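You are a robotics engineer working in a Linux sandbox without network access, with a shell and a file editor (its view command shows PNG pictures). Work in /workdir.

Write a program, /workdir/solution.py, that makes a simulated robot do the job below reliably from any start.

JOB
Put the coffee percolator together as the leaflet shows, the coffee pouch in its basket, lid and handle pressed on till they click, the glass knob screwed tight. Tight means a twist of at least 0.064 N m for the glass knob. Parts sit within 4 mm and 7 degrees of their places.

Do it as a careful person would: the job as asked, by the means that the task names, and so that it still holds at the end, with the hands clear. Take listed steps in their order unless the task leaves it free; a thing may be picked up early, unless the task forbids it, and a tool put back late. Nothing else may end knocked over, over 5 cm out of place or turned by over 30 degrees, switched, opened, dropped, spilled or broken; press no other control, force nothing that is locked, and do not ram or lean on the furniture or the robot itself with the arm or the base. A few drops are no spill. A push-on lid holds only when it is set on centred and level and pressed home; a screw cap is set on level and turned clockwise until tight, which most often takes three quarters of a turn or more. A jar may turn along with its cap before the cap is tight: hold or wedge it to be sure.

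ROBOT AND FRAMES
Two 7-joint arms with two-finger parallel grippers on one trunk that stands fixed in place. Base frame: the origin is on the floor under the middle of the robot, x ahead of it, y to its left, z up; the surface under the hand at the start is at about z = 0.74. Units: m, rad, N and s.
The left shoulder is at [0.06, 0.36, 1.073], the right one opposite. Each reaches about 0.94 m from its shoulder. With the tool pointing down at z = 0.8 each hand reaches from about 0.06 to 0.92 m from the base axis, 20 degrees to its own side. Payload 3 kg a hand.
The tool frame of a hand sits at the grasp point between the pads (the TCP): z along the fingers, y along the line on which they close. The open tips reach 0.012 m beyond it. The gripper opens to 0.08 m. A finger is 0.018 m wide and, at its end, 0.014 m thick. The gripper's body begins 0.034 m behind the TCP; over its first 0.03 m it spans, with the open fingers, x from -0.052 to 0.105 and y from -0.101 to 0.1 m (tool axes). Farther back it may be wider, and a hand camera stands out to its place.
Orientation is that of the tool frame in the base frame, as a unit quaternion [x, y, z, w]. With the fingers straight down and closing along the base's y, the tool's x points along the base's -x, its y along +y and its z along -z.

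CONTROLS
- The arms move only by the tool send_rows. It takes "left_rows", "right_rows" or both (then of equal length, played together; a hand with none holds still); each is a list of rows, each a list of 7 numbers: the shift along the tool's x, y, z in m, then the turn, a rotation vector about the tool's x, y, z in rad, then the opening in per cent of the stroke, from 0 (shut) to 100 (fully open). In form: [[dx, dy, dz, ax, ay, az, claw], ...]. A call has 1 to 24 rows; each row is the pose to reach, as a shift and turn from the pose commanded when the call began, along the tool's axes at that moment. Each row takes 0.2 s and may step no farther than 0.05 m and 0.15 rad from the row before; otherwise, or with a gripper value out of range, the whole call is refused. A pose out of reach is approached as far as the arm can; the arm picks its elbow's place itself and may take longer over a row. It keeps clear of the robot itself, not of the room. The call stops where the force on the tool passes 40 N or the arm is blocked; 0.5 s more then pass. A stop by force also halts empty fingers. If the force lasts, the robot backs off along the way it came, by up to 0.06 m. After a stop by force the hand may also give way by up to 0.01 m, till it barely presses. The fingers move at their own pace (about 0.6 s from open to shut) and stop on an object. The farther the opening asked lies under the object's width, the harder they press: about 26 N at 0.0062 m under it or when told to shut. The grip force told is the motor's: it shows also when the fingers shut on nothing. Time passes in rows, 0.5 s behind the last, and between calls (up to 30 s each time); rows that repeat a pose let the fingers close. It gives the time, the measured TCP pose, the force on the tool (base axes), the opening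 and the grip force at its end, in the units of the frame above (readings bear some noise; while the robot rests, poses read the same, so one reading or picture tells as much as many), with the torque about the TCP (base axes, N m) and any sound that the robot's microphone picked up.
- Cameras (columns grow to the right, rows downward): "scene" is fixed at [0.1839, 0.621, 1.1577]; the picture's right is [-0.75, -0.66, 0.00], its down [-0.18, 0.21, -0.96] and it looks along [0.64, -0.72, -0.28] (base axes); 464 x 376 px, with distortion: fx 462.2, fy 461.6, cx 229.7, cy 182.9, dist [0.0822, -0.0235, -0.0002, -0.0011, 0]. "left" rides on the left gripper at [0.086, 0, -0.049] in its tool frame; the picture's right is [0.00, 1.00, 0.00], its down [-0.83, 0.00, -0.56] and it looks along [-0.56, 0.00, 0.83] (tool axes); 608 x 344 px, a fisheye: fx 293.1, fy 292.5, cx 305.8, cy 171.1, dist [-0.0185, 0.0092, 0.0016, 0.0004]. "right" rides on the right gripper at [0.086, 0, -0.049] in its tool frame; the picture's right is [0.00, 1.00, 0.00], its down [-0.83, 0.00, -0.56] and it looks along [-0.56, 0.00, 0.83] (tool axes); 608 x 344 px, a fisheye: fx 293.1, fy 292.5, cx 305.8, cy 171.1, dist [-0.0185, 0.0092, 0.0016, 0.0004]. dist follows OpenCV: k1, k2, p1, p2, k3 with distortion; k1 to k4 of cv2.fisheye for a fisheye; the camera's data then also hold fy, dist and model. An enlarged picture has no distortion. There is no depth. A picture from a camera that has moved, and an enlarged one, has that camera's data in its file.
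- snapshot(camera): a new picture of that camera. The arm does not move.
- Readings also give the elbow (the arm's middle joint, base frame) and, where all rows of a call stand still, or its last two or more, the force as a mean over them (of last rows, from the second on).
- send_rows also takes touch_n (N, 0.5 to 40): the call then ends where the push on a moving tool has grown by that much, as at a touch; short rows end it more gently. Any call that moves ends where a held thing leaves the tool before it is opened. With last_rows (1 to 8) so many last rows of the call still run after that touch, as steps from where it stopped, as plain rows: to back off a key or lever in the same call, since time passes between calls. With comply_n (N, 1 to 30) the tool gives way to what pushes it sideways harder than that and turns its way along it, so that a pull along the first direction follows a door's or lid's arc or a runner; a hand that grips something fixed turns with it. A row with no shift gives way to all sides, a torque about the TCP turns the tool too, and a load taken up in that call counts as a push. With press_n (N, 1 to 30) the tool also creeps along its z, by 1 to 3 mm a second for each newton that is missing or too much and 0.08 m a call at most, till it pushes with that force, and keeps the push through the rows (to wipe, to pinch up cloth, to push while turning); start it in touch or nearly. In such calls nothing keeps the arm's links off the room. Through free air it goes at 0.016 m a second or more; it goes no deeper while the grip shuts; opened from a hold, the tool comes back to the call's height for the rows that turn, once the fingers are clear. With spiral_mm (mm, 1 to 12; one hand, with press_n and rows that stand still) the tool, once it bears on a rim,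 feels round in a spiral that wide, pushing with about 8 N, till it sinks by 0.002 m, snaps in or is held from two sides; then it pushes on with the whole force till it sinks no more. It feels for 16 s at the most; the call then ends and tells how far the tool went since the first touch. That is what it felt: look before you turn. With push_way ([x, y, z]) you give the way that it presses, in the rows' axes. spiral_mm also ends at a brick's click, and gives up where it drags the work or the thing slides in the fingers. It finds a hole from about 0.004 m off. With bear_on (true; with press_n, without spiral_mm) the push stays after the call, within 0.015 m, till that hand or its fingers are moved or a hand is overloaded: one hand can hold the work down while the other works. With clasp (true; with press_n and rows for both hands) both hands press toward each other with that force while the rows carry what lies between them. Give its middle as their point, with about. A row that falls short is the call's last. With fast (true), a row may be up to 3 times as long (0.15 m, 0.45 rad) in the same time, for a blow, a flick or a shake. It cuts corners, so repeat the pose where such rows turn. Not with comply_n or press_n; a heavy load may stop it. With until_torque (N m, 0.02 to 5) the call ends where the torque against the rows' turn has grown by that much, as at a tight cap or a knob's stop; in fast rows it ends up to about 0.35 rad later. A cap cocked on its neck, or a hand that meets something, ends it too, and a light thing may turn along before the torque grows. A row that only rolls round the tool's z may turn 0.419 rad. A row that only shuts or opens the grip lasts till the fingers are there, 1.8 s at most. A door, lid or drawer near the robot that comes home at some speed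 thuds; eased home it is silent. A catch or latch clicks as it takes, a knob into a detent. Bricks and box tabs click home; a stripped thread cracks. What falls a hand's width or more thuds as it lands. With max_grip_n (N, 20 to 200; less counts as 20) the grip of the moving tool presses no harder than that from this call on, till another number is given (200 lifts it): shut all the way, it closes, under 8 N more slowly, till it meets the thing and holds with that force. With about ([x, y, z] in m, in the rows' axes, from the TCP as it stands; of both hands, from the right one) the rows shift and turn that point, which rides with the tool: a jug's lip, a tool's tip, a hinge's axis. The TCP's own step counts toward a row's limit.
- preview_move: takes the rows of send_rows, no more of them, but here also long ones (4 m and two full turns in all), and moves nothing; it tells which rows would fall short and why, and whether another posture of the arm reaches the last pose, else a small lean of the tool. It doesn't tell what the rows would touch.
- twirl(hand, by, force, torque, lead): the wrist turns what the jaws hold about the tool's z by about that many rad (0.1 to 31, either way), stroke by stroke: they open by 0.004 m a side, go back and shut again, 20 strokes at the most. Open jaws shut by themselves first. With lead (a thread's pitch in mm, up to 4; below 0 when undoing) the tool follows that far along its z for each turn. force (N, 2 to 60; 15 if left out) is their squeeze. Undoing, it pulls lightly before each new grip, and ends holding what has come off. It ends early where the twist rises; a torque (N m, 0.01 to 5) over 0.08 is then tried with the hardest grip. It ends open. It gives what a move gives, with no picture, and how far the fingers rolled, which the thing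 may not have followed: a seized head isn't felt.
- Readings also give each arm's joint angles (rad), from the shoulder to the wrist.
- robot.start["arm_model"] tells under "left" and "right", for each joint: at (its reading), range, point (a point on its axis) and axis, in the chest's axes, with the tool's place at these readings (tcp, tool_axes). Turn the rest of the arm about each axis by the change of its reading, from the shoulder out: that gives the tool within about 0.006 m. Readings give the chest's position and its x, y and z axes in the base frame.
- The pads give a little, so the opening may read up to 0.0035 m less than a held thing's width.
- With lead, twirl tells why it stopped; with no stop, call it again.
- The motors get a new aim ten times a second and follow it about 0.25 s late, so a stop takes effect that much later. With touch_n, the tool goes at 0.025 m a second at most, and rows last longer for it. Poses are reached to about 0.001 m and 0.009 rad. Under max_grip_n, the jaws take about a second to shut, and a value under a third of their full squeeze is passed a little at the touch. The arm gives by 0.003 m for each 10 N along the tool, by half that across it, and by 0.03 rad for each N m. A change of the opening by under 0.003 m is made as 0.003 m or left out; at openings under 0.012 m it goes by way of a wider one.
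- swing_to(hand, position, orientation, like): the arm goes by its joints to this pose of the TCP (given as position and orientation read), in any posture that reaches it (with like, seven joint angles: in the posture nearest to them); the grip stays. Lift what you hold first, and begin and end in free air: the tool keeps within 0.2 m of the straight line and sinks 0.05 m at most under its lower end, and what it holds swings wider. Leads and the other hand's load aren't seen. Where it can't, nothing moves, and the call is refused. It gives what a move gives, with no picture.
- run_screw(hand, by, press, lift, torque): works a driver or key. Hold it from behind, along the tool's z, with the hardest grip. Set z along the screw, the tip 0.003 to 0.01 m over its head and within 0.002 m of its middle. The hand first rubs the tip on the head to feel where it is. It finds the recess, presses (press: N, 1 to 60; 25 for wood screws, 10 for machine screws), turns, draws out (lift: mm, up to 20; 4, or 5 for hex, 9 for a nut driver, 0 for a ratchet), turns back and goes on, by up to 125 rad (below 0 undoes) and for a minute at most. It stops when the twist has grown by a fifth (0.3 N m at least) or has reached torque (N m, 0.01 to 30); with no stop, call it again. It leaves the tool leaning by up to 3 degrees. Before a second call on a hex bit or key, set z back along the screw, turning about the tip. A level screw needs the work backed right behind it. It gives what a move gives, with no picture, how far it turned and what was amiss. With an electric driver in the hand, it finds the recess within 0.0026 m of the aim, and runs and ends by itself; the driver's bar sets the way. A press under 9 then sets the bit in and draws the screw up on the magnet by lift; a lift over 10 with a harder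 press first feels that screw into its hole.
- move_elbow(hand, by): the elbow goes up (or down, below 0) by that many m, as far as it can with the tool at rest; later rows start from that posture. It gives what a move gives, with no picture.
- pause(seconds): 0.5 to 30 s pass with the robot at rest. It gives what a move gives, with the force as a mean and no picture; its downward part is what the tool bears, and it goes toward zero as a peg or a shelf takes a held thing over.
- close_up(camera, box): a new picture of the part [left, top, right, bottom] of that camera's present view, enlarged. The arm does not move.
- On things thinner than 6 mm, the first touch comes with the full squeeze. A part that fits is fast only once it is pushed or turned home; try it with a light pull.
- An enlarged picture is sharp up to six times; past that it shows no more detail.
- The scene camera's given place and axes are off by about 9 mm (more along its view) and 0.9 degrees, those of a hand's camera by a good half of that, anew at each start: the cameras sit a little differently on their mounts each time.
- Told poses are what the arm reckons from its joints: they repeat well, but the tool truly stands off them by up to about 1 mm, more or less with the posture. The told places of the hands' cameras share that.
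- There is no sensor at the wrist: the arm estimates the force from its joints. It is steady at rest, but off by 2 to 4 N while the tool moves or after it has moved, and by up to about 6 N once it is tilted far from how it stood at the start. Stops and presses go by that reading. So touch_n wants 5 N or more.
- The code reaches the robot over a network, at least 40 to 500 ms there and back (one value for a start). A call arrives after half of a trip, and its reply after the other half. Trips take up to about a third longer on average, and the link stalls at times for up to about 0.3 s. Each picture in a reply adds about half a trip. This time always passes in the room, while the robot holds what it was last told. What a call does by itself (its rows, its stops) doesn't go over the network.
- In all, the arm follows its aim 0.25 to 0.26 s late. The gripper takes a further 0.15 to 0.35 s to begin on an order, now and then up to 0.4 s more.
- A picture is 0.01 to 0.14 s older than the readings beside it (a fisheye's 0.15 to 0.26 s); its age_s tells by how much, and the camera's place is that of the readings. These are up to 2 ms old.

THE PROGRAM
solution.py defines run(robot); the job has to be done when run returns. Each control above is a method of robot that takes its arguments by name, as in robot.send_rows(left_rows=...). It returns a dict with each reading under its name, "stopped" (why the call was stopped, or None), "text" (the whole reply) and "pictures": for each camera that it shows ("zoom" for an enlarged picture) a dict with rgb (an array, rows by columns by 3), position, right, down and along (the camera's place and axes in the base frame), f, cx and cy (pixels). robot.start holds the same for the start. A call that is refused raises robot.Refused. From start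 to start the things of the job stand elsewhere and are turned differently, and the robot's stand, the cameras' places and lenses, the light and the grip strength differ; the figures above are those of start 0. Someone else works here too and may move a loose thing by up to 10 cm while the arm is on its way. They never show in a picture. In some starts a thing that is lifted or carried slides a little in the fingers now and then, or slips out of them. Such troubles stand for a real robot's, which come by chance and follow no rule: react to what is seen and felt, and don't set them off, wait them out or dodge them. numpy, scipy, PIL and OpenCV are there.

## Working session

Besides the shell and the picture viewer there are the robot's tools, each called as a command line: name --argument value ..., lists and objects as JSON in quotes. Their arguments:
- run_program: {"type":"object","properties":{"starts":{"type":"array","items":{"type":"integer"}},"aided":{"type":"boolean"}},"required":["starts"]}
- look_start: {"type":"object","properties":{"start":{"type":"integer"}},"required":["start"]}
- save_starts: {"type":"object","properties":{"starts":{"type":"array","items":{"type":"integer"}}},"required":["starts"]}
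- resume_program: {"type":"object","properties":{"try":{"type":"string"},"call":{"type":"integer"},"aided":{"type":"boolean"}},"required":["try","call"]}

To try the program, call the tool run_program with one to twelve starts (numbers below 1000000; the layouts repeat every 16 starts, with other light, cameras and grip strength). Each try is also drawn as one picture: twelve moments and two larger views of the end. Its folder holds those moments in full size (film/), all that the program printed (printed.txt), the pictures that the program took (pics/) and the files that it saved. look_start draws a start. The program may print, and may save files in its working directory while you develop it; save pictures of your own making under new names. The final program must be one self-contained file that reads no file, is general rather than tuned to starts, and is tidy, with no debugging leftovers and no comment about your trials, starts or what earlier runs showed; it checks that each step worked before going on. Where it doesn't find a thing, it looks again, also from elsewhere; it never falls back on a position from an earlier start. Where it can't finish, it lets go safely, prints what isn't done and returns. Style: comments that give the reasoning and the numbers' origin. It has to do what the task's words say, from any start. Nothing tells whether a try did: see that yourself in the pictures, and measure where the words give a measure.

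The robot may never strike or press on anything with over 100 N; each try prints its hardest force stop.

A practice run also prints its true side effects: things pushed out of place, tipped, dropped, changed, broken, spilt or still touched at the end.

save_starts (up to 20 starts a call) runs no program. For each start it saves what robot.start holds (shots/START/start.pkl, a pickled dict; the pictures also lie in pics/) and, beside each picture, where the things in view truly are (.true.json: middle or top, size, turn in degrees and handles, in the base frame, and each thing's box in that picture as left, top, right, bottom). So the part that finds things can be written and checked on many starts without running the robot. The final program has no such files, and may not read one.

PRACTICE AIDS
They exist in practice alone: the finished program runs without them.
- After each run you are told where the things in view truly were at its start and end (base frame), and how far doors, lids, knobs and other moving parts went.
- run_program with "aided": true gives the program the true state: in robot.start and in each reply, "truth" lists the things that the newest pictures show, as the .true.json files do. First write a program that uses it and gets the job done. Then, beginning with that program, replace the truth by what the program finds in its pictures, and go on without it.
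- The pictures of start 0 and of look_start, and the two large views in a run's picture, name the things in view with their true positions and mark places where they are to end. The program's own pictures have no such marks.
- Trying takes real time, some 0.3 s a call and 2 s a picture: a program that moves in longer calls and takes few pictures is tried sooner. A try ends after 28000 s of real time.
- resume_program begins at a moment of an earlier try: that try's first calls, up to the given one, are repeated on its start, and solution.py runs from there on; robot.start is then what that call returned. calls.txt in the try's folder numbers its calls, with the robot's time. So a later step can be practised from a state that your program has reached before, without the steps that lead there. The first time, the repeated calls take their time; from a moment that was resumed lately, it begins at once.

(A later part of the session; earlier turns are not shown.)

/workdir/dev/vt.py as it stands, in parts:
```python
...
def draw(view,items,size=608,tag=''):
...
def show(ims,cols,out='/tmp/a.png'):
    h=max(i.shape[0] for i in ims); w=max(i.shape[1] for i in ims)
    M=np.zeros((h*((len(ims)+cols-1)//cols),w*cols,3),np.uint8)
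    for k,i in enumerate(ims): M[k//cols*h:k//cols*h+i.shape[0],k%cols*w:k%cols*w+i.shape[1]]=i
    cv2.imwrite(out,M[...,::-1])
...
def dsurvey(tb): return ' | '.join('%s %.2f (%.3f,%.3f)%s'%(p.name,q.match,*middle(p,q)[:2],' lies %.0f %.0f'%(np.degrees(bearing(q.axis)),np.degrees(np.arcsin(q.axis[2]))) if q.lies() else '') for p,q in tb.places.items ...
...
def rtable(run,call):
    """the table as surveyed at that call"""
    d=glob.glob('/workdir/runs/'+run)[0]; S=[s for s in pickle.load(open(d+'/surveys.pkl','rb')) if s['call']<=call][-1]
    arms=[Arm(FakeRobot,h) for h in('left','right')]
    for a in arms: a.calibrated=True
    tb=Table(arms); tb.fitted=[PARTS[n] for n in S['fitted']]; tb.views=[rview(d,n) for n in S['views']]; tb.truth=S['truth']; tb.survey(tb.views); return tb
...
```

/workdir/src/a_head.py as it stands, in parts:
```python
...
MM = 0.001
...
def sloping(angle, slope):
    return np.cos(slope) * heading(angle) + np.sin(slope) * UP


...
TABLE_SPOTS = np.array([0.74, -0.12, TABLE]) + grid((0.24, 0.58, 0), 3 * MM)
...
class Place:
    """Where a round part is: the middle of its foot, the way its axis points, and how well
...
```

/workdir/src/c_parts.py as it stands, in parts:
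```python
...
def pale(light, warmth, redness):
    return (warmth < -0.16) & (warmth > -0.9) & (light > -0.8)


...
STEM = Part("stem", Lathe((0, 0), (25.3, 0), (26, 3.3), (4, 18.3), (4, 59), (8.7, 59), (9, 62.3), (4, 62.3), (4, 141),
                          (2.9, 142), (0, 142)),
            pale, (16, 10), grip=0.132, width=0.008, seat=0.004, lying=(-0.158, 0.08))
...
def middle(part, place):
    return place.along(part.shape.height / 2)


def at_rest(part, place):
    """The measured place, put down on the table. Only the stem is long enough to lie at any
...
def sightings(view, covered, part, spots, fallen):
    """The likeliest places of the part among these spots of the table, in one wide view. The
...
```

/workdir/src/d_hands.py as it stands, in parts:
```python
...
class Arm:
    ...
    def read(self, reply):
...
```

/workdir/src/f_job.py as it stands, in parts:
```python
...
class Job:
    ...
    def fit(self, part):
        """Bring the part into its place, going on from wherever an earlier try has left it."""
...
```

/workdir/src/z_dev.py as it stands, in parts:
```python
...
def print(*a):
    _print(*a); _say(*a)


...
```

```bash
cd /workdir && sed -n '/LAID stem/,$p' runs/034_start34/dev.txt | grep -vE "pot yaw|swing" | cut -c1-250 | awk '/see find spring/{n++; if(n%4!=1) next} {print}' | head -120
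```

```text
[38 283s] LAID stem {'name': 'pump stem', 'centre': [0.701, 0.136, 0.755], 'size': [0.052, 0.052, 0.142], 'yaw': 86.0, 'tilt': 99, 'foot_top_z': [0.714, 0.795]}
[59 334s] survey 4 WRONG stem true [0.701, 0.136, 0.755] front 0.532 yaw -8 pot 1.05 (0.661,-0.090) lid 1.42 (0.814,-0.251) bas 1.04 (0.692,0.241) pou 0.83 (0.608,0.065) pla 1.28 (0.808,-0.449) kno 1.35 (0.713,-0.264) han 1.32 (0.617,-0.390) spr 1.03
[75 377s] survey 8 WRONG stem true [0.701, 0.136, 0.755] front 0.532 yaw -8 pot 1.07 (0.661,-0.090) lid 1.42 (0.814,-0.251) bas 1.05 (0.692,0.241) pou 0.83 (0.608,0.065) pla 1.28 (0.808,-0.449) kno 1.48 (0.713,-0.263) han 1.32 (0.617,-0.390) spr 1.13
[92 431s] survey 12 WRONG stem true [0.701, 0.136, 0.755] front 0.532 yaw -8 pot 1.07 (0.661,-0.090) lid 1.45 (0.814,-0.251) bas 1.12 (0.692,0.242) pou 0.83 (0.608,0.065) pla 1.32 (0.808,-0.449) kno 1.48 (0.713,-0.263) han 1.38 (0.617,-0.390) spr 1.1
[96 462s]   see find_pot pot m0.92 at [ 0.6596 -0.0894  0.74  ] moved [-1.1  0.6 -0. ] lean 0.0 err [ 0.6 -1.1 -0. ] tilt 0
[97 462s]   see is_seated stem m0.51 at [ 0.6583 -0.0892  0.751 ] moved [-1.3  0.1  7. ] lean 0.2 err [ -43.  -225.2   67. ] tilt 99
[101 471s]   see find_pot pot m0.91 at [ 0.6593 -0.0897  0.7402] moved [-0.3 -0.3  0.2] lean 0.0 err [ 0.3 -1.4  0.2] tilt 0
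[102 471s]   see is_seated stem m0.47 at [ 0.6598 -0.0907  0.7511] moved [ 0.5 -1.   6.8] lean 0.4 err [ -41.  -227.2   67.1] tilt 99
[102 471s] seated stem False {'centre': [0.701, 0.136, 0.755], 'tilt': 99, 'foot_top_z': [0.714, 0.795]}
[102 471s] === FIT stem
[102 471s] Trouble: no hand gets at the stem.
[122 519s] survey 4 WRONG stem true [0.701, 0.136, 0.755] front 0.532 yaw -8 pot 1.03 (0.660,-0.090) lid 1.46 (0.813,-0.251) bas 1.05 (0.691,0.241) pou 0.81 (0.608,0.065) pla 1.30 (0.809,-0.448) kno 1.24 (0.713,-0.263) han 1.36 (0.617,-0.390) spr 1.1
[138 562s] survey 8 WRONG stem true [0.701, 0.136, 0.755] front 0.532 yaw -8 pot 1.05 (0.660,-0.090) lid 1.46 (0.813,-0.251) bas 1.05 (0.691,0.241) pou 0.84 (0.606,0.067) pla 1.30 (0.809,-0.448) kno 1.45 (0.713,-0.263) han 1.36 (0.617,-0.390) spr 1.2
[155 616s] survey 12 WRONG stem true [0.701, 0.136, 0.755] front 0.532 yaw -8 pot 1.05 (0.660,-0.090) lid 1.46 (0.813,-0.251) bas 1.11 (0.691,0.241) pou 0.84 (0.606,0.067) pla 1.36 (0.809,-0.448) kno 1.45 (0.713,-0.263) han 1.42 (0.617,-0.390) spr 1.
[159 647s]   see find_pot pot m0.90 at [ 0.6597 -0.0895  0.7398] moved [-0.7  0.  -0.2] lean 0.0 err [ 0.7 -1.3 -0.2] tilt 0
[160 647s]   see is_seated stem m0.50 at [ 0.6583 -0.0894  0.751 ] moved [-1.4  0.2  7.2] lean 0.4 err [ -42.2 -225.4   67. ] tilt 99
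[164 656s]   see find_pot pot m0.91 at [ 0.6594 -0.0897  0.7401] moved [-0.3 -0.1  0.1] lean 0.0 err [ 0.4 -1.4  0.1] tilt 0
[165 656s]   see is_seated stem m0.48 at [ 0.6599 -0.0909  0.7516] moved [ 0.5 -1.2  7.5] lean 0.1 err [ -41.2 -226.8   67.6] tilt 99
[165 656s] seated stem False {'centre': [0.701, 0.136, 0.755], 'tilt': 99, 'foot_top_z': [0.714, 0.795]}
[165 656s] === FIT stem
[170 670s]   see find stem m0.14 at [ 0.8488 -0.6165  0.7569] moved [13.1 -8.4 -9.3] lean 2.4 err [ 186.  -811.3   -9.6] tilt 99
[170 670s]   see find stem m0.13 at [ 0.8458 -0.6147  0.7549] moved [ 17.   -1.8 -11.2] lean 3.4 err [ 190.  -803.9  -12.8] tilt 99
[170 670s]   see find stem m0.14 at [ 0.8562 -0.6064  0.7534] moved [ 13.   -2.1 -12.8] lean 2.5 err [ 186.1 -805.7  -10.3] tilt 99
[170 670s]   see find stem m0.15 at [ 0.8923 -0.7362  0.7589] moved [-15.3  -7.3  -7.2] lean 3.2 err [ 157.  -811.6  -10. ] tilt 99
[170 670s]   see find stem m0.13 at [ 0.902  -0.7251  0.7555] moved [-12.5  -1.  -10.7] lean 5.2 err [ 158.9 -806.5  -16.2] tilt 99
[170 670s]   see find stem m0.13 at [ 0.8876 -0.7394  0.7599] moved [-12.5  -6.7  -6.2] lean 1.4 err [ 157.4 -811.3   -3.8] tilt 99
[170 670s] Trouble: the stem is not where it was seen.
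[190 719s] survey 4 WRONG stem true [0.701, 0.136, 0.755] front 0.532 yaw -8 pot 1.03 (0.661,-0.090) lid 1.46 (0.814,-0.251) bas 1.05 (0.691,0.241) pou 0.84 (0.608,0.065) pla 1.31 (0.809,-0.448) kno 1.25 (0.713,-0.263) han 1.35 (0.617,-0.390) spr 1.0
[206 762s] survey 8 WRONG stem true [0.701, 0.136, 0.755] front 0.532 yaw -8 pot 1.04 (0.661,-0.090) lid 1.46 (0.814,-0.251) bas 1.05 (0.691,0.241) pou 0.86 (0.606,0.067) pla 1.31 (0.809,-0.448) kno 1.45 (0.713,-0.264) han 1.35 (0.617,-0.390) spr 1.1
[223 815s] survey 12 WRONG stem true [0.701, 0.136, 0.755] front 0.532 yaw -8 pot 1.04 (0.661,-0.090) lid 1.46 (0.814,-0.251) bas 1.11 (0.692,0.241) pou 0.86 (0.606,0.067) pla 1.38 (0.808,-0.449) kno 1.45 (0.713,-0.264) han 1.39 (0.617,-0.390) spr 1.
[227 846s]   see find_pot pot m0.90 at [ 0.6596 -0.0896  0.7402] moved [-1.1  0.   0.2] lean 0.0 err [ 0.6 -1.3  0.2] tilt 0
[228 846s]   see is_seated stem m0.49 at [ 0.6582 -0.0894  0.7514] moved [-1.3  0.2  7.2] lean 0.4 err [ -43.3 -225.3   67.4] tilt 99
[232 856s]   see find_pot pot m0.91 at [ 0.6593 -0.0897  0.7402] moved [-0.3 -0.1  0.2] lean 0.0 err [ 0.3 -1.4  0.2] tilt 0
[233 856s]   see is_seated stem m0.49 at [ 0.6599 -0.0909  0.7512] moved [ 0.5 -1.2  7. ] lean 0.1 err [ -41.2 -227.    67.2] tilt 99
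[233 856s] seated stem False {'centre': [0.701, 0.136, 0.755], 'tilt': 99, 'foot_top_z': [0.714, 0.795]}
[233 856s] === FIT stem
[241 879s]   see find stem m0.08 at [0.6529 0.1365 0.7743] moved [-17.3  -9.1   8.3] lean 3.6 err [-53.1 -70.2  23.1] tilt 99
[241 879s]   see find stem m0.07 at [0.6497 0.1323 0.7783] moved [-12.  -13.   12.4] lean 1.9 err [-46.5 -74.5  25.4] tilt 99
[241 879s]   see find stem m0.08 at [0.6667 0.1626 0.751 ] moved [-12.   17.7 -14.9] lean 3.1 err [-46.4 -43.3   0.1] tilt 99
[241 879s]   see find stem m0.06 at [0.6557 0.014  0.7766] moved [-10.8  10.3  10.7] lean 2.2 err [-41.2 -51.1  23.9] tilt 99
[241 879s]   see find stem m0.07 at [ 0.6604 -0.0079  0.7582] moved [-14.7 -11.9  -7.7] lean 1.3 err [-48.5 -73.3   2.8] tilt 99
[241 879s]   see find stem m0.07 at [0.639  0.0173 0.7653] moved [-19.   12.9  -0.7] lean 4.0 err [-46.8 -49.3  11.6] tilt 99
[241 879s] Trouble: the stem is not where it was seen.
[261 925s] survey 4 WRONG stem true [0.701, 0.136, 0.755] front 0.532 yaw -8 pot 1.01 (0.660,-0.089) lid 1.45 (0.813,-0.251) bas 1.01 (0.691,0.241) pou 0.90 (0.608,0.065) pla 1.29 (0.808,-0.449) kno 1.24 (0.713,-0.264) han 1.35 (0.618,-0.390) spr 1.1
[277 968s] survey 8 WRONG stem true [0.701, 0.136, 0.755] front 0.532 yaw -8 pot 1.05 (0.660,-0.090) lid 1.45 (0.813,-0.251) bas 1.02 (0.691,0.241) pou 0.91 (0.608,0.065) pla 1.29 (0.808,-0.449) kno 1.45 (0.713,-0.264) han 1.35 (0.618,-0.390) spr 1.1
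[294 1022s] survey 12 front 0.532 yaw -8 pot 1.05 (0.660,-0.090) lid 1.46 (0.813,-0.251) bas 1.11 (0.692,0.241) pou 0.91 (0.608,0.065) pla 1.38 (0.808,-0.449) kno 1.45 (0.713,-0.264) han 1.39 (0.617,-0.390) spr 1.19 (0.847,-0.009) ste 0.37 (0.705,0.1
[298 1052s]   see find_pot pot m0.90 at [ 0.6593 -0.0895  0.7401] moved [-1.2  0.7  0.1] lean 0.0 err [ 0.3 -1.2  0.1] tilt 0
[299 1052s]   see is_seated stem m0.51 at [ 0.6579 -0.0893  0.7518] moved [-1.4  0.2  7.6] lean 0.6 err [ -42.4 -225.4   67.7] tilt 99
[303 1062s]   see find_pot pot m0.90 at [ 0.6594 -0.0896  0.7402] moved [ 0.1 -0.1  0.2] lean 0.0 err [ 0.4 -1.3  0.2] tilt 0
[304 1062s]   see is_seated stem m0.47 at [ 0.6599 -0.0908  0.7513] moved [ 0.5 -1.2  7.1] lean 0.2 err [ -41.2 -226.6   67.3] tilt 99
[304 1062s] seated stem False {'centre': [0.701, 0.136, 0.755], 'tilt': 99, 'foot_top_z': [0.714, 0.795]}
[304 1062s] === FIT stem
[312 1085s]   see find stem m0.57 at [0.772  0.1343 0.7672] moved [-3.4  1.2  1.1] lean 4.6 err [1.1 0.9 0.1] tilt 99
[312 1085s]   see find stem m0.19 at [0.7731 0.1485 0.7653] moved [-1.7  7.  -0.8] lean 6.4 err [ 3.6  2.3 -5.6] tilt 99
[312 1085s]   see find stem m0.51 at [0.7718 0.134  0.7673] moved [-3.2  9.4  1.2] lean 4.4 err [1.  1.5 0. ] tilt 99
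[312 1085s]   see find stem m0.21 at [0.6301 0.1395 0.758 ] moved [-4.3  9.2 -8.1] lean 1.4 err [-0.5  3.7 -6.4] tilt 99
[312 1085s]   see find stem m0.12 at [0.649  0.1317 0.7636] moved [14.   9.8 -2.5] lean 2.9 err [18.2  5.3  4. ] tilt 99
[312 1085s]   see find stem m0.32 at [0.6518 0.1401 0.7507] moved [ 17.1   1.3 -15.4] lean 11.4 err [21.4 -0.5  1.5] tilt 99
[315 1093s]   send l {'touch_n': 8} [0.7345 0.1356 0.8283] F [0.1, 0.1, 0.0] w 0.0382 
[317 1094s]   see find stem m0.60 at [0.7721 0.1342 0.7672] moved [ 0.1 -0.1 -0.8] lean 0.1 err [ 1.2  0.7 -0. ] tilt 99
[317 1094s]   see find stem m0.27 at [0.7728 0.1401 0.7686] moved [ 0.9 -2.5  0.6] lean 3.3 err [ 2.7 -0.5 -2.5] tilt 99
[317 1094s]   see find stem m0.36 at [0.7722 0.1338 0.7676] moved [ 1.   7.8 -0.4] lean 5.6 err [ 1.7  2.  -1.1] tilt 99
[317 1094s]   see find stem m0.26 at [0.6346 0.1492 0.771 ] moved [2.4 9.7 3. ] lean 4.6 err [ 2.3  7.6 -0.9] tilt 99
[317 1094s]   see find stem m0.13 at [0.649  0.1348 0.7658] moved [16.6  3.6 -2.2] lean 4.4 err [18.3  5.8  4. ] tilt 99
[317 1094s]   see find stem m0.48 at [0.6127 0.1379 0.7316] moved [-20.3 -10.  -36.4] lean 4.8 err [-18.2  -7.4 -29.9] tilt 99
[318 1098s]   settled in 1 [-0.49 -0.02 -0.13] [ 2.1 -5.3 -3.5]
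[319 1101s]   send l {'touch_n': 8} [0.7344 0.1353 0.7585] F [-0.2, 0.3, -0.7] w 0.0382 
[320 1102s]   send l {'max_grip_n': 200} [0.7341 0.1352 0.7587] F [0.0, -0.5, 0.9] w 0.0069 
[320 1102s] picked stem left* tilt0 roll0 yaw-31 cost6.8 hold [-37.9   0.   -9.5]
[322 1106s]   settled in 1 [-0.02 -0.03 -0.1 ] [ 5.6 -0.7 -0.1]
[323 1108s]   send l {'touch_n': 8} [0.7959 0.1247 0.7685] F [-1.1, -0.5, 0.9] w 0.0069 stopped in row 3 (left hand): the force on the tool changed 
[325 1110s] set down at [0.7953 0.1243 0.8179]
[329 1116s]   see find stem m0.78 at [0.8255 0.1137 0.767 ] moved [-6.6  0.2 -0.6] lean 0.8 err [-1.2  1.   0.7] tilt 99
[329 1116s]   see find stem m0.77 at [0.8255 0.1137 0.767 ] moved [-8.6 -7.9 -0.6] lean 7.0 err [-1.2  1.   0.7] tilt 99
[329 1116s]   see find stem m0.66 at [0.8253 0.1136 0.7672] moved [-3.8  8.  -0.5] lean 6.5 err [-1.4  1.   0.8] tilt 99
[329 1116s]   see find stem m0.25 at [0.7128 0.151  0.7651] moved [14.1 -4.5 -2.6] lean 1.8 err [19.1 -5.9 -0.9] tilt 99
[329 1116s]   see find stem m0.13 at [0.7109 0.145  0.7664] moved [14.2 -2.4 -1.2] lean 2.0 err [19.  -4.1 -1.7] tilt 99
[329 1116s]   see find stem m0.15 at [0.7196 0.1584 0.7604] moved [17.9 -5.  -7.2] lean 0.1 err [23.3 -4.5 -6.7] tilt 99
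[333 1124s]   see find stem m0.79 at [0.8262 0.1137 0.7666] moved [0.7 0.1 0.5] lean 0.1 err [-0.6  1.1  0.4] tilt 99
[333 1124s]   see find stem m0.34 at [0.8235 0.1157 0.77  ] moved [-4.1 -6.1  3.8] lean 6.2 err [-3.3  2.2  2.3] tilt 99
[333 1124s]   see find stem m0.24 at [0.8209 0.1142 0.7726] moved [-1.6  8.4  6.4] lean 5.9 err [-4.8  3.   3.5] tilt 99
[333 1124s]   see find stem m0.30 at [0.7038 0.1549 0.7707] moved [11.8 -1.5  4.5] lean 1.5 err [10.2 -2.1  5.3] tilt 99
[333 1124s]   see find stem m0.10 at [0.6898 0.1375 0.7607] moved [ -0.1 -10.7  -5.5] lean 0.6 err [-1.4 -9.4 -6.3] tilt 99
[333 1124s]   see find stem m0.13 at [0.7137 0.1629 0.7604] moved [18.7 -1.3 -5.8] lean 2.4 err [17.5 -1.1 -3. ] tilt 99
[334 1128s]   settled in 1 [ 0.59 -0.26  0.41] [ 1.7 -0.1  6.1]
[335 1131s]   send l {'touch_n': 8} [0.7502 0.1377 0.7557] F [-0.4, -0.6, 1.8] w 0.0238 
[336 1132s]   send l {'max_grip_n': 200} [0.7502 0.1379 0.7555] F [0.6, 1.0, 0.8] w 0.0067 
[336 1132s] picked stem left tilt18 roll0 yaw-18 cost1.9 hold [-79.2   0.1  14.1]
[339 1145s]   settled in 1 [-0.34 -0.3   0.1 ] [-0.7 -6.3  4.2]
[340 1146s]   send l {'touch_n': 8} [0.748  0.1343 0.8212] F [0.1, 1.1, 8.1] w 0.0067 
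[342 1149s] set down at [0.7477 0.1349 0.869 ]
[347 1163s]   see find stem m0.89 at [0.7512 0.1353 0.74  ] moved [ 0.6  0.7 -0. ] lean 0.0 err [ 0.2  1.3 -0. ] tilt 0
[348 1165s]   settled in 1 [ 0.36 -0.58  0.2 ] [8.2 4.  0.6]
[349 1168s]   send l {'touch_n': 8} [0.7513 0.1353 0.8721] F [-0.3, -0.5, 0.6] w 0.0238 
[350 1169s]   send l {'max_grip_n': 200} [0.7513 0.1352 0.872 ] F [-0.4, -0.5, 0.7] w 0.0072 
[350 1169s] picked stem left tilt0 roll0 yaw-18 cost0.0 hold [  0.6  -0.  132. ]
[351 1174s]   send l {} [ 0.6725 -0.0549  1.0346] F [-0.4, 0.8, 0.3] w 0.0 heard: thud stopped in row 17 (left hand): the held thing left the tool;
[351 1174s] Trouble: the stem is not in the fingers.
[371 1218s] survey 4 WRONG stem true [0.735, 0.127, 0.755] front 0.532 yaw -8 pot 1.03 (0.661,-0.089) lid 1.44 (0.813,-0.251) bas 1.02 (0.691,0.241) pou 0.85 (0.608,0.065) pla 1.29 (0.809,-0.448) kno 1.28 (0.713,-0.263) han 1.35 (0.617,-0.390) spr 1.
[387 1260s] survey 8 front 0.532 yaw -8 pot 1.06 (0.661,-0.089) lid 1.44 (0.813,-0.251) bas 1.02 (0.691,0.241) pou 0.85 (0.608,0.065) pla 1.29 (0.809,-0.448) kno 1.45 (0.713,-0.263) han 1.35 (0.617,-0.390) spr 1.17 (0.847,-0.008) ste 0.39 (0.737,0.12
[404 1313s] survey 12 front 0.532 yaw -8 pot 1.06 (0.661,-0.089) lid 1.44 (0.813,-0.251) bas 1.09 (0.691,0.241) pou 0.85 (0.608,0.065) pla 1.35 (0.809,-0.447) kno 1.45 (0.713,-0.263) han 1.39 (0.617,-0.390) spr 1.19 (0.847,-0.008) ste 0.39 (0.737,0.1
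[408 1343s]   see find_pot pot m0.91 at [ 0.6597 -0.0895  0.74  ] moved [-0.9 -0.1  0. ] lean 0.0 err [ 0.7 -1.2  0. ] tilt 0
[409 1343s]   see is_seated stem m0.50 at [ 0.6583 -0.0894  0.7514] moved [-1.4  0.2  7.4] lean 0.6 err [ -75.9 -216.2   67.4] tilt 99
[413 1353s]   see find_pot pot m0.90 at [ 0.6592 -0.0896  0.7401] moved [-0.5 -0.1  0.1] lean 0.0 err [ 0.2 -1.3  0.1] tilt 0
[414 1353s]   see is_seated stem m0.47 at [ 0.6597 -0.0908  0.7516] moved [ 0.5 -1.2  7.4] lean 0.2 err [ -75.4 -217.7   67.6] tilt 99
[414 1353s] seated stem False {'centre': [0.735, 0.127, 0.755], 'tilt': 99, 'foot_top_z': [0.718, 0.792]}
[414 1353s] === FIT stem
[422 1376s]   see find stem m0.71 at [0.7144 0.0622 0.7671] moved [-1.4  1.6  0.9] lean 2.1 err [1.1 1.8 0.4] tilt 99
[422 1376s]   see find stem m0.26 at [0.7164 0.0648 0.769 ] moved [-7.7  6.2  2.8] lean 5.4 err [0.  5.2 1.7] tilt 99
[422 1376s]   see find stem m0.23 at [0.7145 0.0631 0.7678] moved [ 6.6 -0.6  1.6] lean 2.8 err [5.5 1.4 2.8] tilt 99
[422 1376s]   see find stem m0.29 at [0.7526 0.1767 0.7637] moved [ -5.6 -18.2  -2.5] lean 1.4 err [ -5.2 -16.9  -0.4] tilt 99
[422 1376s]   see find stem m0.11 at [0.7345 0.1882 0.7687] moved [-15.5  -8.8   2.6] lean 0.9 err [-12.8  -8.    3.6] tilt 99
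[422 1376s]   see find stem m0.11 at [0.7653 0.1829 0.7699] moved [-0.8 -9.   3.7] lean 0.7 err [ 1.6 -8.2  5. ] tilt 99
[426 1384s]   see find stem m0.69 at [0.7144 0.062  0.7673] moved [-0.1 -0.2  0.5] lean 0.3 err [1.  1.5 0.1] tilt 99
[426 1384s]   see find stem m0.34 at [0.7144 0.0621 0.767 ] moved [-8.1  2.   0.3] lean 4.4 err [-2.6  3.3  3.4] tilt 99
[426 1384s]   see find stem m0.28 at [0.7148 0.0644 0.768 ] moved [ 8.1 -0.9  1.3] lean 2.1 err [7.  1.8 0.4] tilt 99
[426 1384s]   see find stem m0.35 at [0.7585 0.1909 0.7732] moved [ 0.7 -4.5  6.5] lean 2.1 err [ 0.3 -2.5  8.5] tilt 99
[426 1384s]   see find stem m0.22 at [0.7652 0.2074 0.7673] moved [15.5  9.9  0.5] lean 1.4 err [16.1 11.6  2.2] tilt 99
[426 1384s]   see find stem m0.13 at [0.7627 0.1748 0.7627] moved [ -3.  -17.5  -4.1] lean 1.9 err [ -1.6 -16.2  -1.8] tilt 99
[427 1387s]   settled in 1 [-0.06  0.07  0.03] [-4.8  2.9  1.3]
```

```bash
cd /workdir && sed -n '/^\[427 /,$p' runs/034_start34/dev.txt | grep -vE "pot yaw|swing" | cut -c1-250 | grep -vE "see find spring m0.[0-6]" | head -70
cat > /tmp/t1.py <<'E'
exec(open('/workdir/dev/vt.py').read())
tb=rtable('034_start34',59); print(dsurvey(tb))
ims=[]
for v in tb.views[:2]:
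    F=sightings(v,np.zeros(v.light.shape[:2],np.float32),STEM,TABLE_SPOTS,True)
    print([(np.round(middle(STEM,q),3),np.round(q.axis,2),round(q.match,2)) for q in F])
    T=at_rest(STEM,Place(np.array([.772,.134,.767]),sloping(np.radians(179),-.158)))
    q=fit([v],STEM.shape,T,(5*MM,5*MM,4*MM),.15,reach=5*MM); print(q)
    ims+=[draw(v,[]),draw(v,[(STEM.shape,q)]),np.dstack([(pale(*v.colours)*255).astype(np.uint8)]*3)]
show(ims,3)
E
python3 /tmp/t1.py
```

```text
[427 1387s]   settled in 1 [-0.06  0.07  0.03] [-4.8  2.9  1.3]
[428 1390s]   send l {'touch_n': 8} [0.739  0.1387 0.7573] F [-1.0, -0.9, -1.6] w 0.024 
[429 1392s]   send l {'max_grip_n': 200} [0.7391 0.1387 0.7576] F [-0.9, -0.8, -0.1] w 0.0067 
[429 1392s] picked stem left tilt26 roll0 yaw-108 cost3.7 hold [-76.7   0.6  26.5]
[432 1401s]   settled in 1 [-0.15  0.1  -0.6 ] [ 6.8  0.7 -1. ]
[433 1402s]   send l {'touch_n': 8} [0.7317 0.1338 0.8227] F [0.1, -0.9, 7.4] w 0.0067 
[435 1405s] set down at [0.731  0.1338 0.8709]
[440 1418s]   see find stem m0.87 at [0.7368 0.1372 0.74  ] moved [1.5 1.9 0. ] lean 0.0 err [-0.2  0.2  0. ] tilt 0
[441 1420s]   settled in 1 [-0.03 -0.53 -0.2 ] [-0.3  3.3  4.6]
[442 1423s]   send l {'touch_n': 8} [0.7372 0.1375 0.872 ] F [-1.8, 0.4, 0.5] w 0.0237 
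[443 1425s]   send l {'max_grip_n': 200} [0.7372 0.1376 0.8716] F [-1.7, 0.3, 0.3] w 0.0073 
[443 1425s] picked stem left tilt0 roll0 yaw-18 cost0.0 hold [  0.4  -1.3 131.6]
[446 1431s]   see measure_load stem m0.83 at [ 0.6707 -0.0567  0.9063] moved [-0.7  0.1  0.7] lean 0.2 err [0.1 0.1 0.3] tilt 0 TRUE-vs-grip(tool) [ 0.4  0.5 -0.4]
[447 1431s]   see find_pot pot m0.84 at [ 0.6596 -0.088   0.7397] moved [ 0.4  1.6 -0.3] lean 0.0 err [ 0.6  0.3 -0.3] tilt 0
[455 1441s]   settled in 7 [-0.9   0.55 -0.26] [-0.   3.1 -7.1]
[456 1446s]   send l {'touch_n': 8} [ 0.6582 -0.0875  0.9399] F [-0.1, 0.8, 0.3] w 0.0073 
[457 1452s]   send l {'touch_n': 8} [ 0.6586 -0.0868  0.8755] F [0.3, -0.7, 3.8] w 0.0073 
[457 1452s] lowered: left 0.8 (entry 134.0 end -1.0) xy off [-0.32  0.38] hold [  0.6  -0.6 130.9] [-0.001  0.002 -1.   ]
[461 1458s]   see find_pot pot m0.86 at [ 0.6598 -0.088   0.7403] moved [ 0.2 -0.   0.3] lean 0.0 err [0.8 0.3 0.3] tilt 0
[462 1458s]   see is_seated stem m0.92 at [ 0.6593 -0.0871  0.7454] moved [-0.5  1.   1. ] lean 0.1 err [ 0.3 -0.1  1.4] tilt 0
[462 1458s] seated stem True {'centre': [0.659, -0.087, 0.815], 'tilt': 0, 'foot_top_z': [0.744, 0.886]}
[482 1507s] survey 4 front 0.532 yaw -8 pot 1.01 (0.661,-0.090) lid 1.45 (0.813,-0.251) bas 1.04 (0.691,0.241) pou 0.88 (0.608,0.065) pla 1.28 (0.809,-0.448) kno 1.25 (0.713,-0.264) han 1.36 (0.617,-0.390) spr 1.07 (0.847,-0.009)
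[490 1532s]   see find spring m0.92 at [ 0.8446 -0.0054  0.74  ] moved [-2.3  3.5 -0. ] lean 0.0 err [-0.4  1.6 -0.5] tilt 0
[494 1539s]   see find spring m0.91 at [ 0.8449 -0.0053  0.74  ] moved [ 0.3  0.1 -0. ] lean 0.0 err [-0.1  1.7 -0.5] tilt 0
[495 1541s]   settled in 1 [0.3  0.53 0.62] [-0.9 -5.1  0.2]
[496 1544s]   send l {'touch_n': 8} [ 0.8444 -0.0049  0.7559] F [-0.6, -1.6, -0.2] w 0.0303 
[497 1546s]   send l {'max_grip_n': 200} [ 0.8445 -0.0048  0.756 ] F [-0.5, -1.4, -0.2] w 0.0144 
[497 1546s] picked spring left* tilt-34 roll0 yaw-220 cost11.8 hold [-8.5  0.1 13.6]
[501 1561s]   settled in 1 [-0.12 -0.32  0.4 ] [-1.2  2.6  3.9]
[502 1562s]   send l {'touch_n': 8} [0.7506 0.0308 0.7561] F [-0.4, -1.1, 0.0] w 0.0143 
[504 1565s] set down at [0.75   0.0305 0.8059]
[509 1579s]   see find spring m0.94 at [0.7509 0.0293 0.74  ] moved [ 0.7 -1.  -0. ] lean 0.0 err [ 0.9  0.3 -0.5] tilt 0
[510 1581s]   settled in 1 [ 0.32 -0.14  0.1 ] [-0.3 -4.1 -1.8]
[511 1584s]   send l {'touch_n': 8} [0.7514 0.029  0.7544] F [-0.2, 0.1, -0.3] w 0.0323 
[512 1585s]   send l {'max_grip_n': 200} [0.7514 0.0291 0.7543] F [-0.2, 0.1, -0.3] w 0.0151 
[512 1585s] picked spring left tilt0 roll0 yaw-101 cost1.2 hold [ 0.1 -0.5 14.3]
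[520 1600s] LAID spring {'name': 'basket spring', 'centre': [0.708, 0.132, 0.747], 'size': [0.016, 0.016, 0.018], 'yaw': -90.0, 'tilt': 90, 'foot_top_z': [0.737, 0.758]}
[540 1648s] survey 4 front 0.532 yaw -8 pot 1.00 (0.660,-0.089) lid 1.45 (0.813,-0.251) bas 1.05 (0.691,0.241) pou 0.84 (0.608,0.065) pla 1.29 (0.808,-0.448) kno 1.25 (0.713,-0.263) han 1.36 (0.617,-0.390) spr 0.92 (0.709,0.134) LIES
[540 1648s] === FIT spring
[547 1669s]   see find spring m0.70 at [0.7276 0.1308 0.7478] moved [10.6 -1.4  0.3] lean 1.8 err [11.2  0.2  0.5] tilt 90
[552 1681s]   see find spring m0.77 at [0.7178 0.132  0.747 ] moved [-9.8  1.2 -0.5] lean 3.9 err [1.4 1.2 0.5] tilt 90
[552 1681s]   see find spring m0.76 at [0.7178 0.132  0.747 ] moved [-9.8  1.3 -0.5] lean 4.1 err [1.4 1.2 0.5] tilt 90
[552 1681s]   see find spring m0.78 at [0.7003 0.1345 0.748 ] moved [-10.5   0.8   0.5] lean 3.8 err [0.7 1.3 0.5] tilt 90
[557 1698s]   see find spring m0.95 at [0.7    0.1329 0.7472] moved [-0.3 -1.5 -0.3] lean 7.0 err [0.5 0.8 0.5] tilt 90
[557 1698s]   see find spring m0.72 at [0.7008 0.1305 0.7477] moved [0.1 0.1 0.2] lean 11.6 err [ 1.2 -0.3  0.5] tilt 90
[557 1698s]   see find spring m0.95 at [0.7176 0.1326 0.7478] moved [0.5 0.8 0.3] lean 9.1 err [1.1 0.8 0.5] tilt 90
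[557 1698s]   see find spring m0.70 at [0.7185 0.1337 0.7475] moved [ 1.8 -2.5 -0.1] lean 8.9 err [2.2 0.  0.5] tilt 90
[557 1698s]   see find spring m0.95 at [0.7    0.1329 0.7472] moved [-0.4 -1.8 -0.3] lean 9.1 err [0.5 0.8 0.5] tilt 90
[558 1703s]   settled in 1 [-0.42  0.18  0.51] [ 0.4  1.4 -7.1]
[559 1706s]   send l {'touch_n': 8} [0.7119 0.133  0.7564] F [-1.4, 0.0, 0.8] w 0.0323 
[560 1708s]   send l {'max_grip_n': 200} [0.7119 0.133  0.7565] F [-1.2, -0.3, 0.5] w 0.0141 
[560 1708s] picked spring left tilt18 roll0 yaw-188 cost5.1 hold [-8.5  0.4 12.2]
[570 1723s] Trouble: the left arm fell short.
[572 1729s]   settled in 1 [-0.28 -0.44  0.2 ] [ 6.1 -3.8 -3.4]
[573 1730s]   send l {'touch_n': 8} [0.7076 0.1327 0.7566] F [-1.2, -0.6, 1.7] w 0.0141 
[575 1733s] set down at [0.7085 0.1334 0.8056]
[596 1785s] survey 4 front 0.532 yaw -8 pot 1.03 (0.660,-0.090) lid 1.42 (0.814,-0.251) bas 1.07 (0.692,0.241) pou 0.80 (0.608,0.065) pla 1.27 (0.809,-0.448) kno 1.35 (0.713,-0.264) han 1.25 (0.618,-0.390) spr 0.77 (0.703,0.136) LIES
[596 1785s] === FIT spring
[603 1806s]   see find spring m0.78 at [0.7127 0.1288 0.7474] moved [ 2.8 -1.4 -0.1] lean 0.9 err [1.2 0.2 0.5] tilt 90
[603 1806s]   see find spring m0.81 at [0.6973 0.1408 0.7472] moved [ 0.5 -0.3 -0.3] lean 4.8 err [-0.8  1.9  0.5] tilt 90
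[608 1819s]   see find spring m0.85 at [0.6987 0.1399 0.7479] moved [ 1.3 -1.   0.4] lean 2.9 err [0.7 1.1 0.5] tilt 90
[608 1819s]   see find spring m0.87 at [0.7132 0.1299 0.7472] moved [ 2.5 -0.5 -0.3] lean 6.0 err [1.2 0.8 0.5] tilt 90
[608 1819s]   see find spring m0.85 at [0.6987 0.1399 0.7479] moved [ 0.9 -1.4  0.4] lean 6.2 err [0.7 1.1 0.5] tilt 90
[612 1828s]   see find spring m0.84 at [0.7132 0.1298 0.7472] moved [-0.  -0.1 -0.4] lean 2.5 err [1.2 0.6 0.5] tilt 90
[612 1828s]   see find spring m0.82 at [0.7131 0.1297 0.7474] moved [ 0.3  0.4 -0.1] lean 4.4 err [1.2 0.7 0.5] tilt 90
[612 1828s]   see find spring m0.82 at [0.6987 0.1401 0.7477] moved [-1.  -0.2  0.1] lean 4.4 err [0.6 1.1 0.5] tilt 90
[613 1834s]   settled in 1 [ 0.47 -0.04 -0.39] [-6.  -2.8 -2. ]
[614 1837s]   send l {'touch_n': 8} [0.7087 0.1326 0.756 ] F [-1.7, -1.1, 0.5] w 0.0321 
[615 1838s]   send l {'max_grip_n': 200} [0.7087 0.1327 0.7562] F [-1.6, -1.0, 0.6] w 0.0143 
[615 1838s] picked spring left* tilt-18 roll0 yaw-35 cost7.8 hold [-7.8  0.2  6.6]
pot 0.71 (0.660,-0.090) | lid 0.87 (0.813,-0.252) | basket 1.03 (0.692,0.242) | pouch 0.89 (0.616,0.062) | knob 0.79 (0.713,-0.263) | spring 1.07 (0.847,-0.009) | stem 0.64 (0.927,-0.119) lies -89 -13 | handle 0.30 (0.618,-0.383) lies 158 1
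[(array([0.584, 0.107, 0.754]), array([-0.65,  0.75, -0.1 ]), np.float64(0.19)), (array([0.902, 0.051, 0.756]), array([ 0.15,  0.98, -0.11]), np.float64(0.15)), (array([0.602, 0.113, 0.754]), array([-0.21,  0.97, -0.14]), np.float64(0.12)), (array([ 0.927, -0.119,  0.756]), array([ 0.02, -0.97, -0.23]), np.float64(0.42)), (array([0.955, 0.192, 0.756]), array([ 0.14, -0.98, -0.12]), np.float64(0.21))]
Place(foot=array([0.7728, 0.1346, 0.7672]), axis=array([-0.9829,  0.0343, -0.1807]), match=0.5293154021225471)
[(array([0.584, 0.107, 0.754]), array([-0.65,  0.75, -0.1 ]), np.float64(0.19)), (array([0.902, 0.051, 0.756]), array([ 0.15,  0.98, -0.11]), np.float64(0.15)), (array([0.602, 0.113, 0.754]), array([-0.21,  0.97, -0.14]), np.float64(0.12)), (array([ 0.927, -0.119,  0.756]), array([ 0.02, -0.97, -0.23]), np.float64(0.42)), (array([0.955, 0.192, 0.756]), array([ 0.14, -0.98, -0.12]), np.float64(0.21))]
Place(foot=array([0.7728, 0.1346, 0.7672]), axis=array([-0.9829,  0.0343, -0.1807]), match=0.5293154021225471)
```

View /tmp/a.png

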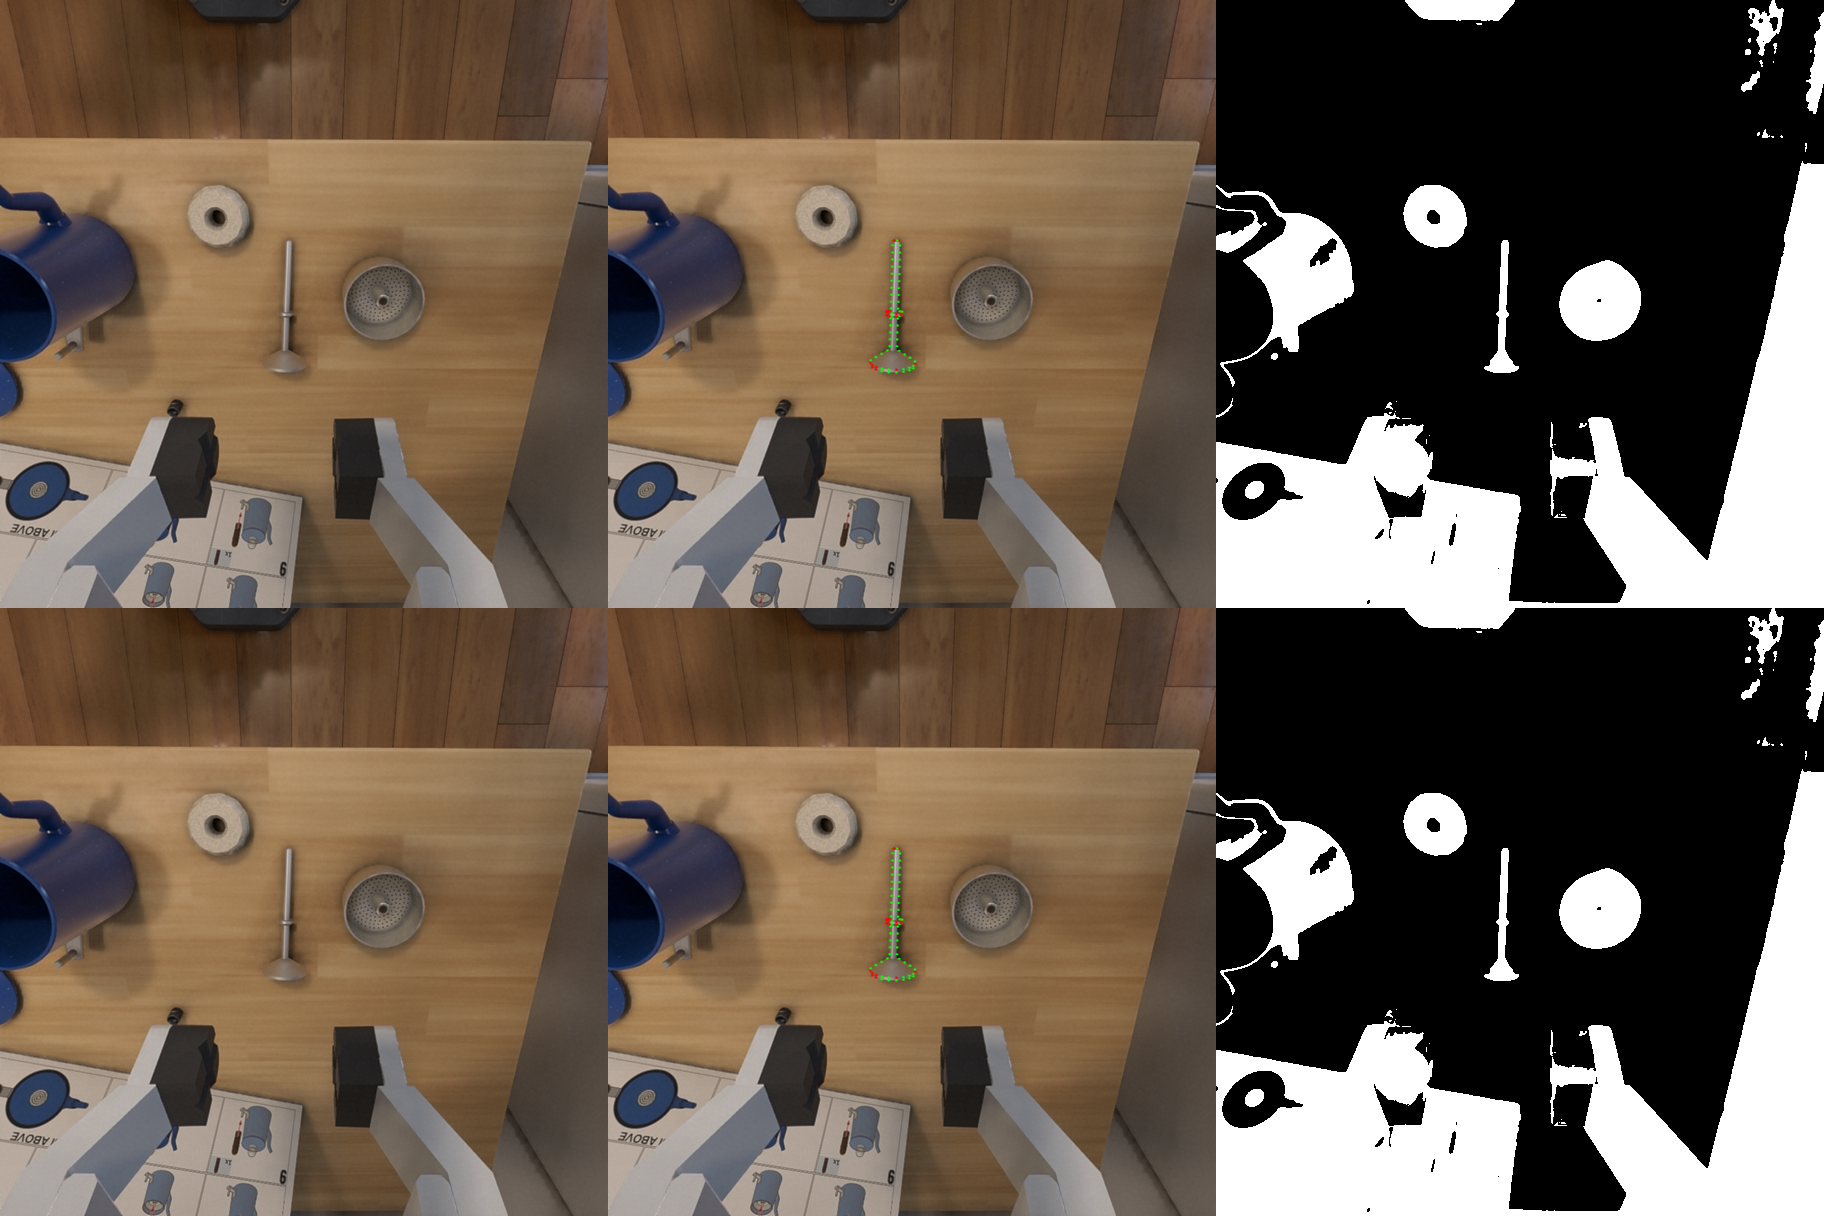

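```bash
cd /workdir && head -3 runs/034_start34/calls.txt; grep -c close_up runs/034_start34/calls.txt; ls runs/034_start34/pics/*zoom.png | wc -l; ls runs/034_start34/pics | head -8; sed -n '88,96p' runs/034_start34/calls.txt; tail -12 runs/034_start34/dev.txt | cut -c1-200 | head -4; grep -E "picked|set down" runs/034_start34/dev.txt | tail -4
```

```text
1 0.9 s send_rows
2 1.9 s send_rows
3 4.9 s send_rows
145
123
116_zoom.json
116_zoom.png
118_left.json
118_left.png
119_right.json
119_right.png
125_zoom.json
125_zoom.png
88 195.2 s send_rows
89 196.5 s pause
90 196.8 s close_up
91 198.3 s pause
92 198.6 s snapshot
93 199.0 s snapshot
94 203.2 s send_rows
95 205.4 s swing_to
96 209.8 s send_rows
    berth = next(filter(None, (table.berth(arm, model, wish, test) for test in tests)), None)
  File "solution.py", line 1354, in <genexpr>
    berth = next(filter(None, (table.berth(arm, model, wish, test) for test in tests)), None)
                               ~~~~~~~~~~~^^^^^^^^^^^^^^^^^^^^^^^^
[575 1733s] set down at [0.7085 0.1334 0.8056]
[615 1838s] picked spring left* tilt-18 roll0 yaw-35 cost7.8 hold [-7.8  0.2  6.6]
[620 1850s] set down at [0.7338 0.1022 0.806 ]
[632 1883s] picked spring left tilt18 roll0 yaw68 cost2.4 hold [-7.7 -0.5 11. ]
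```

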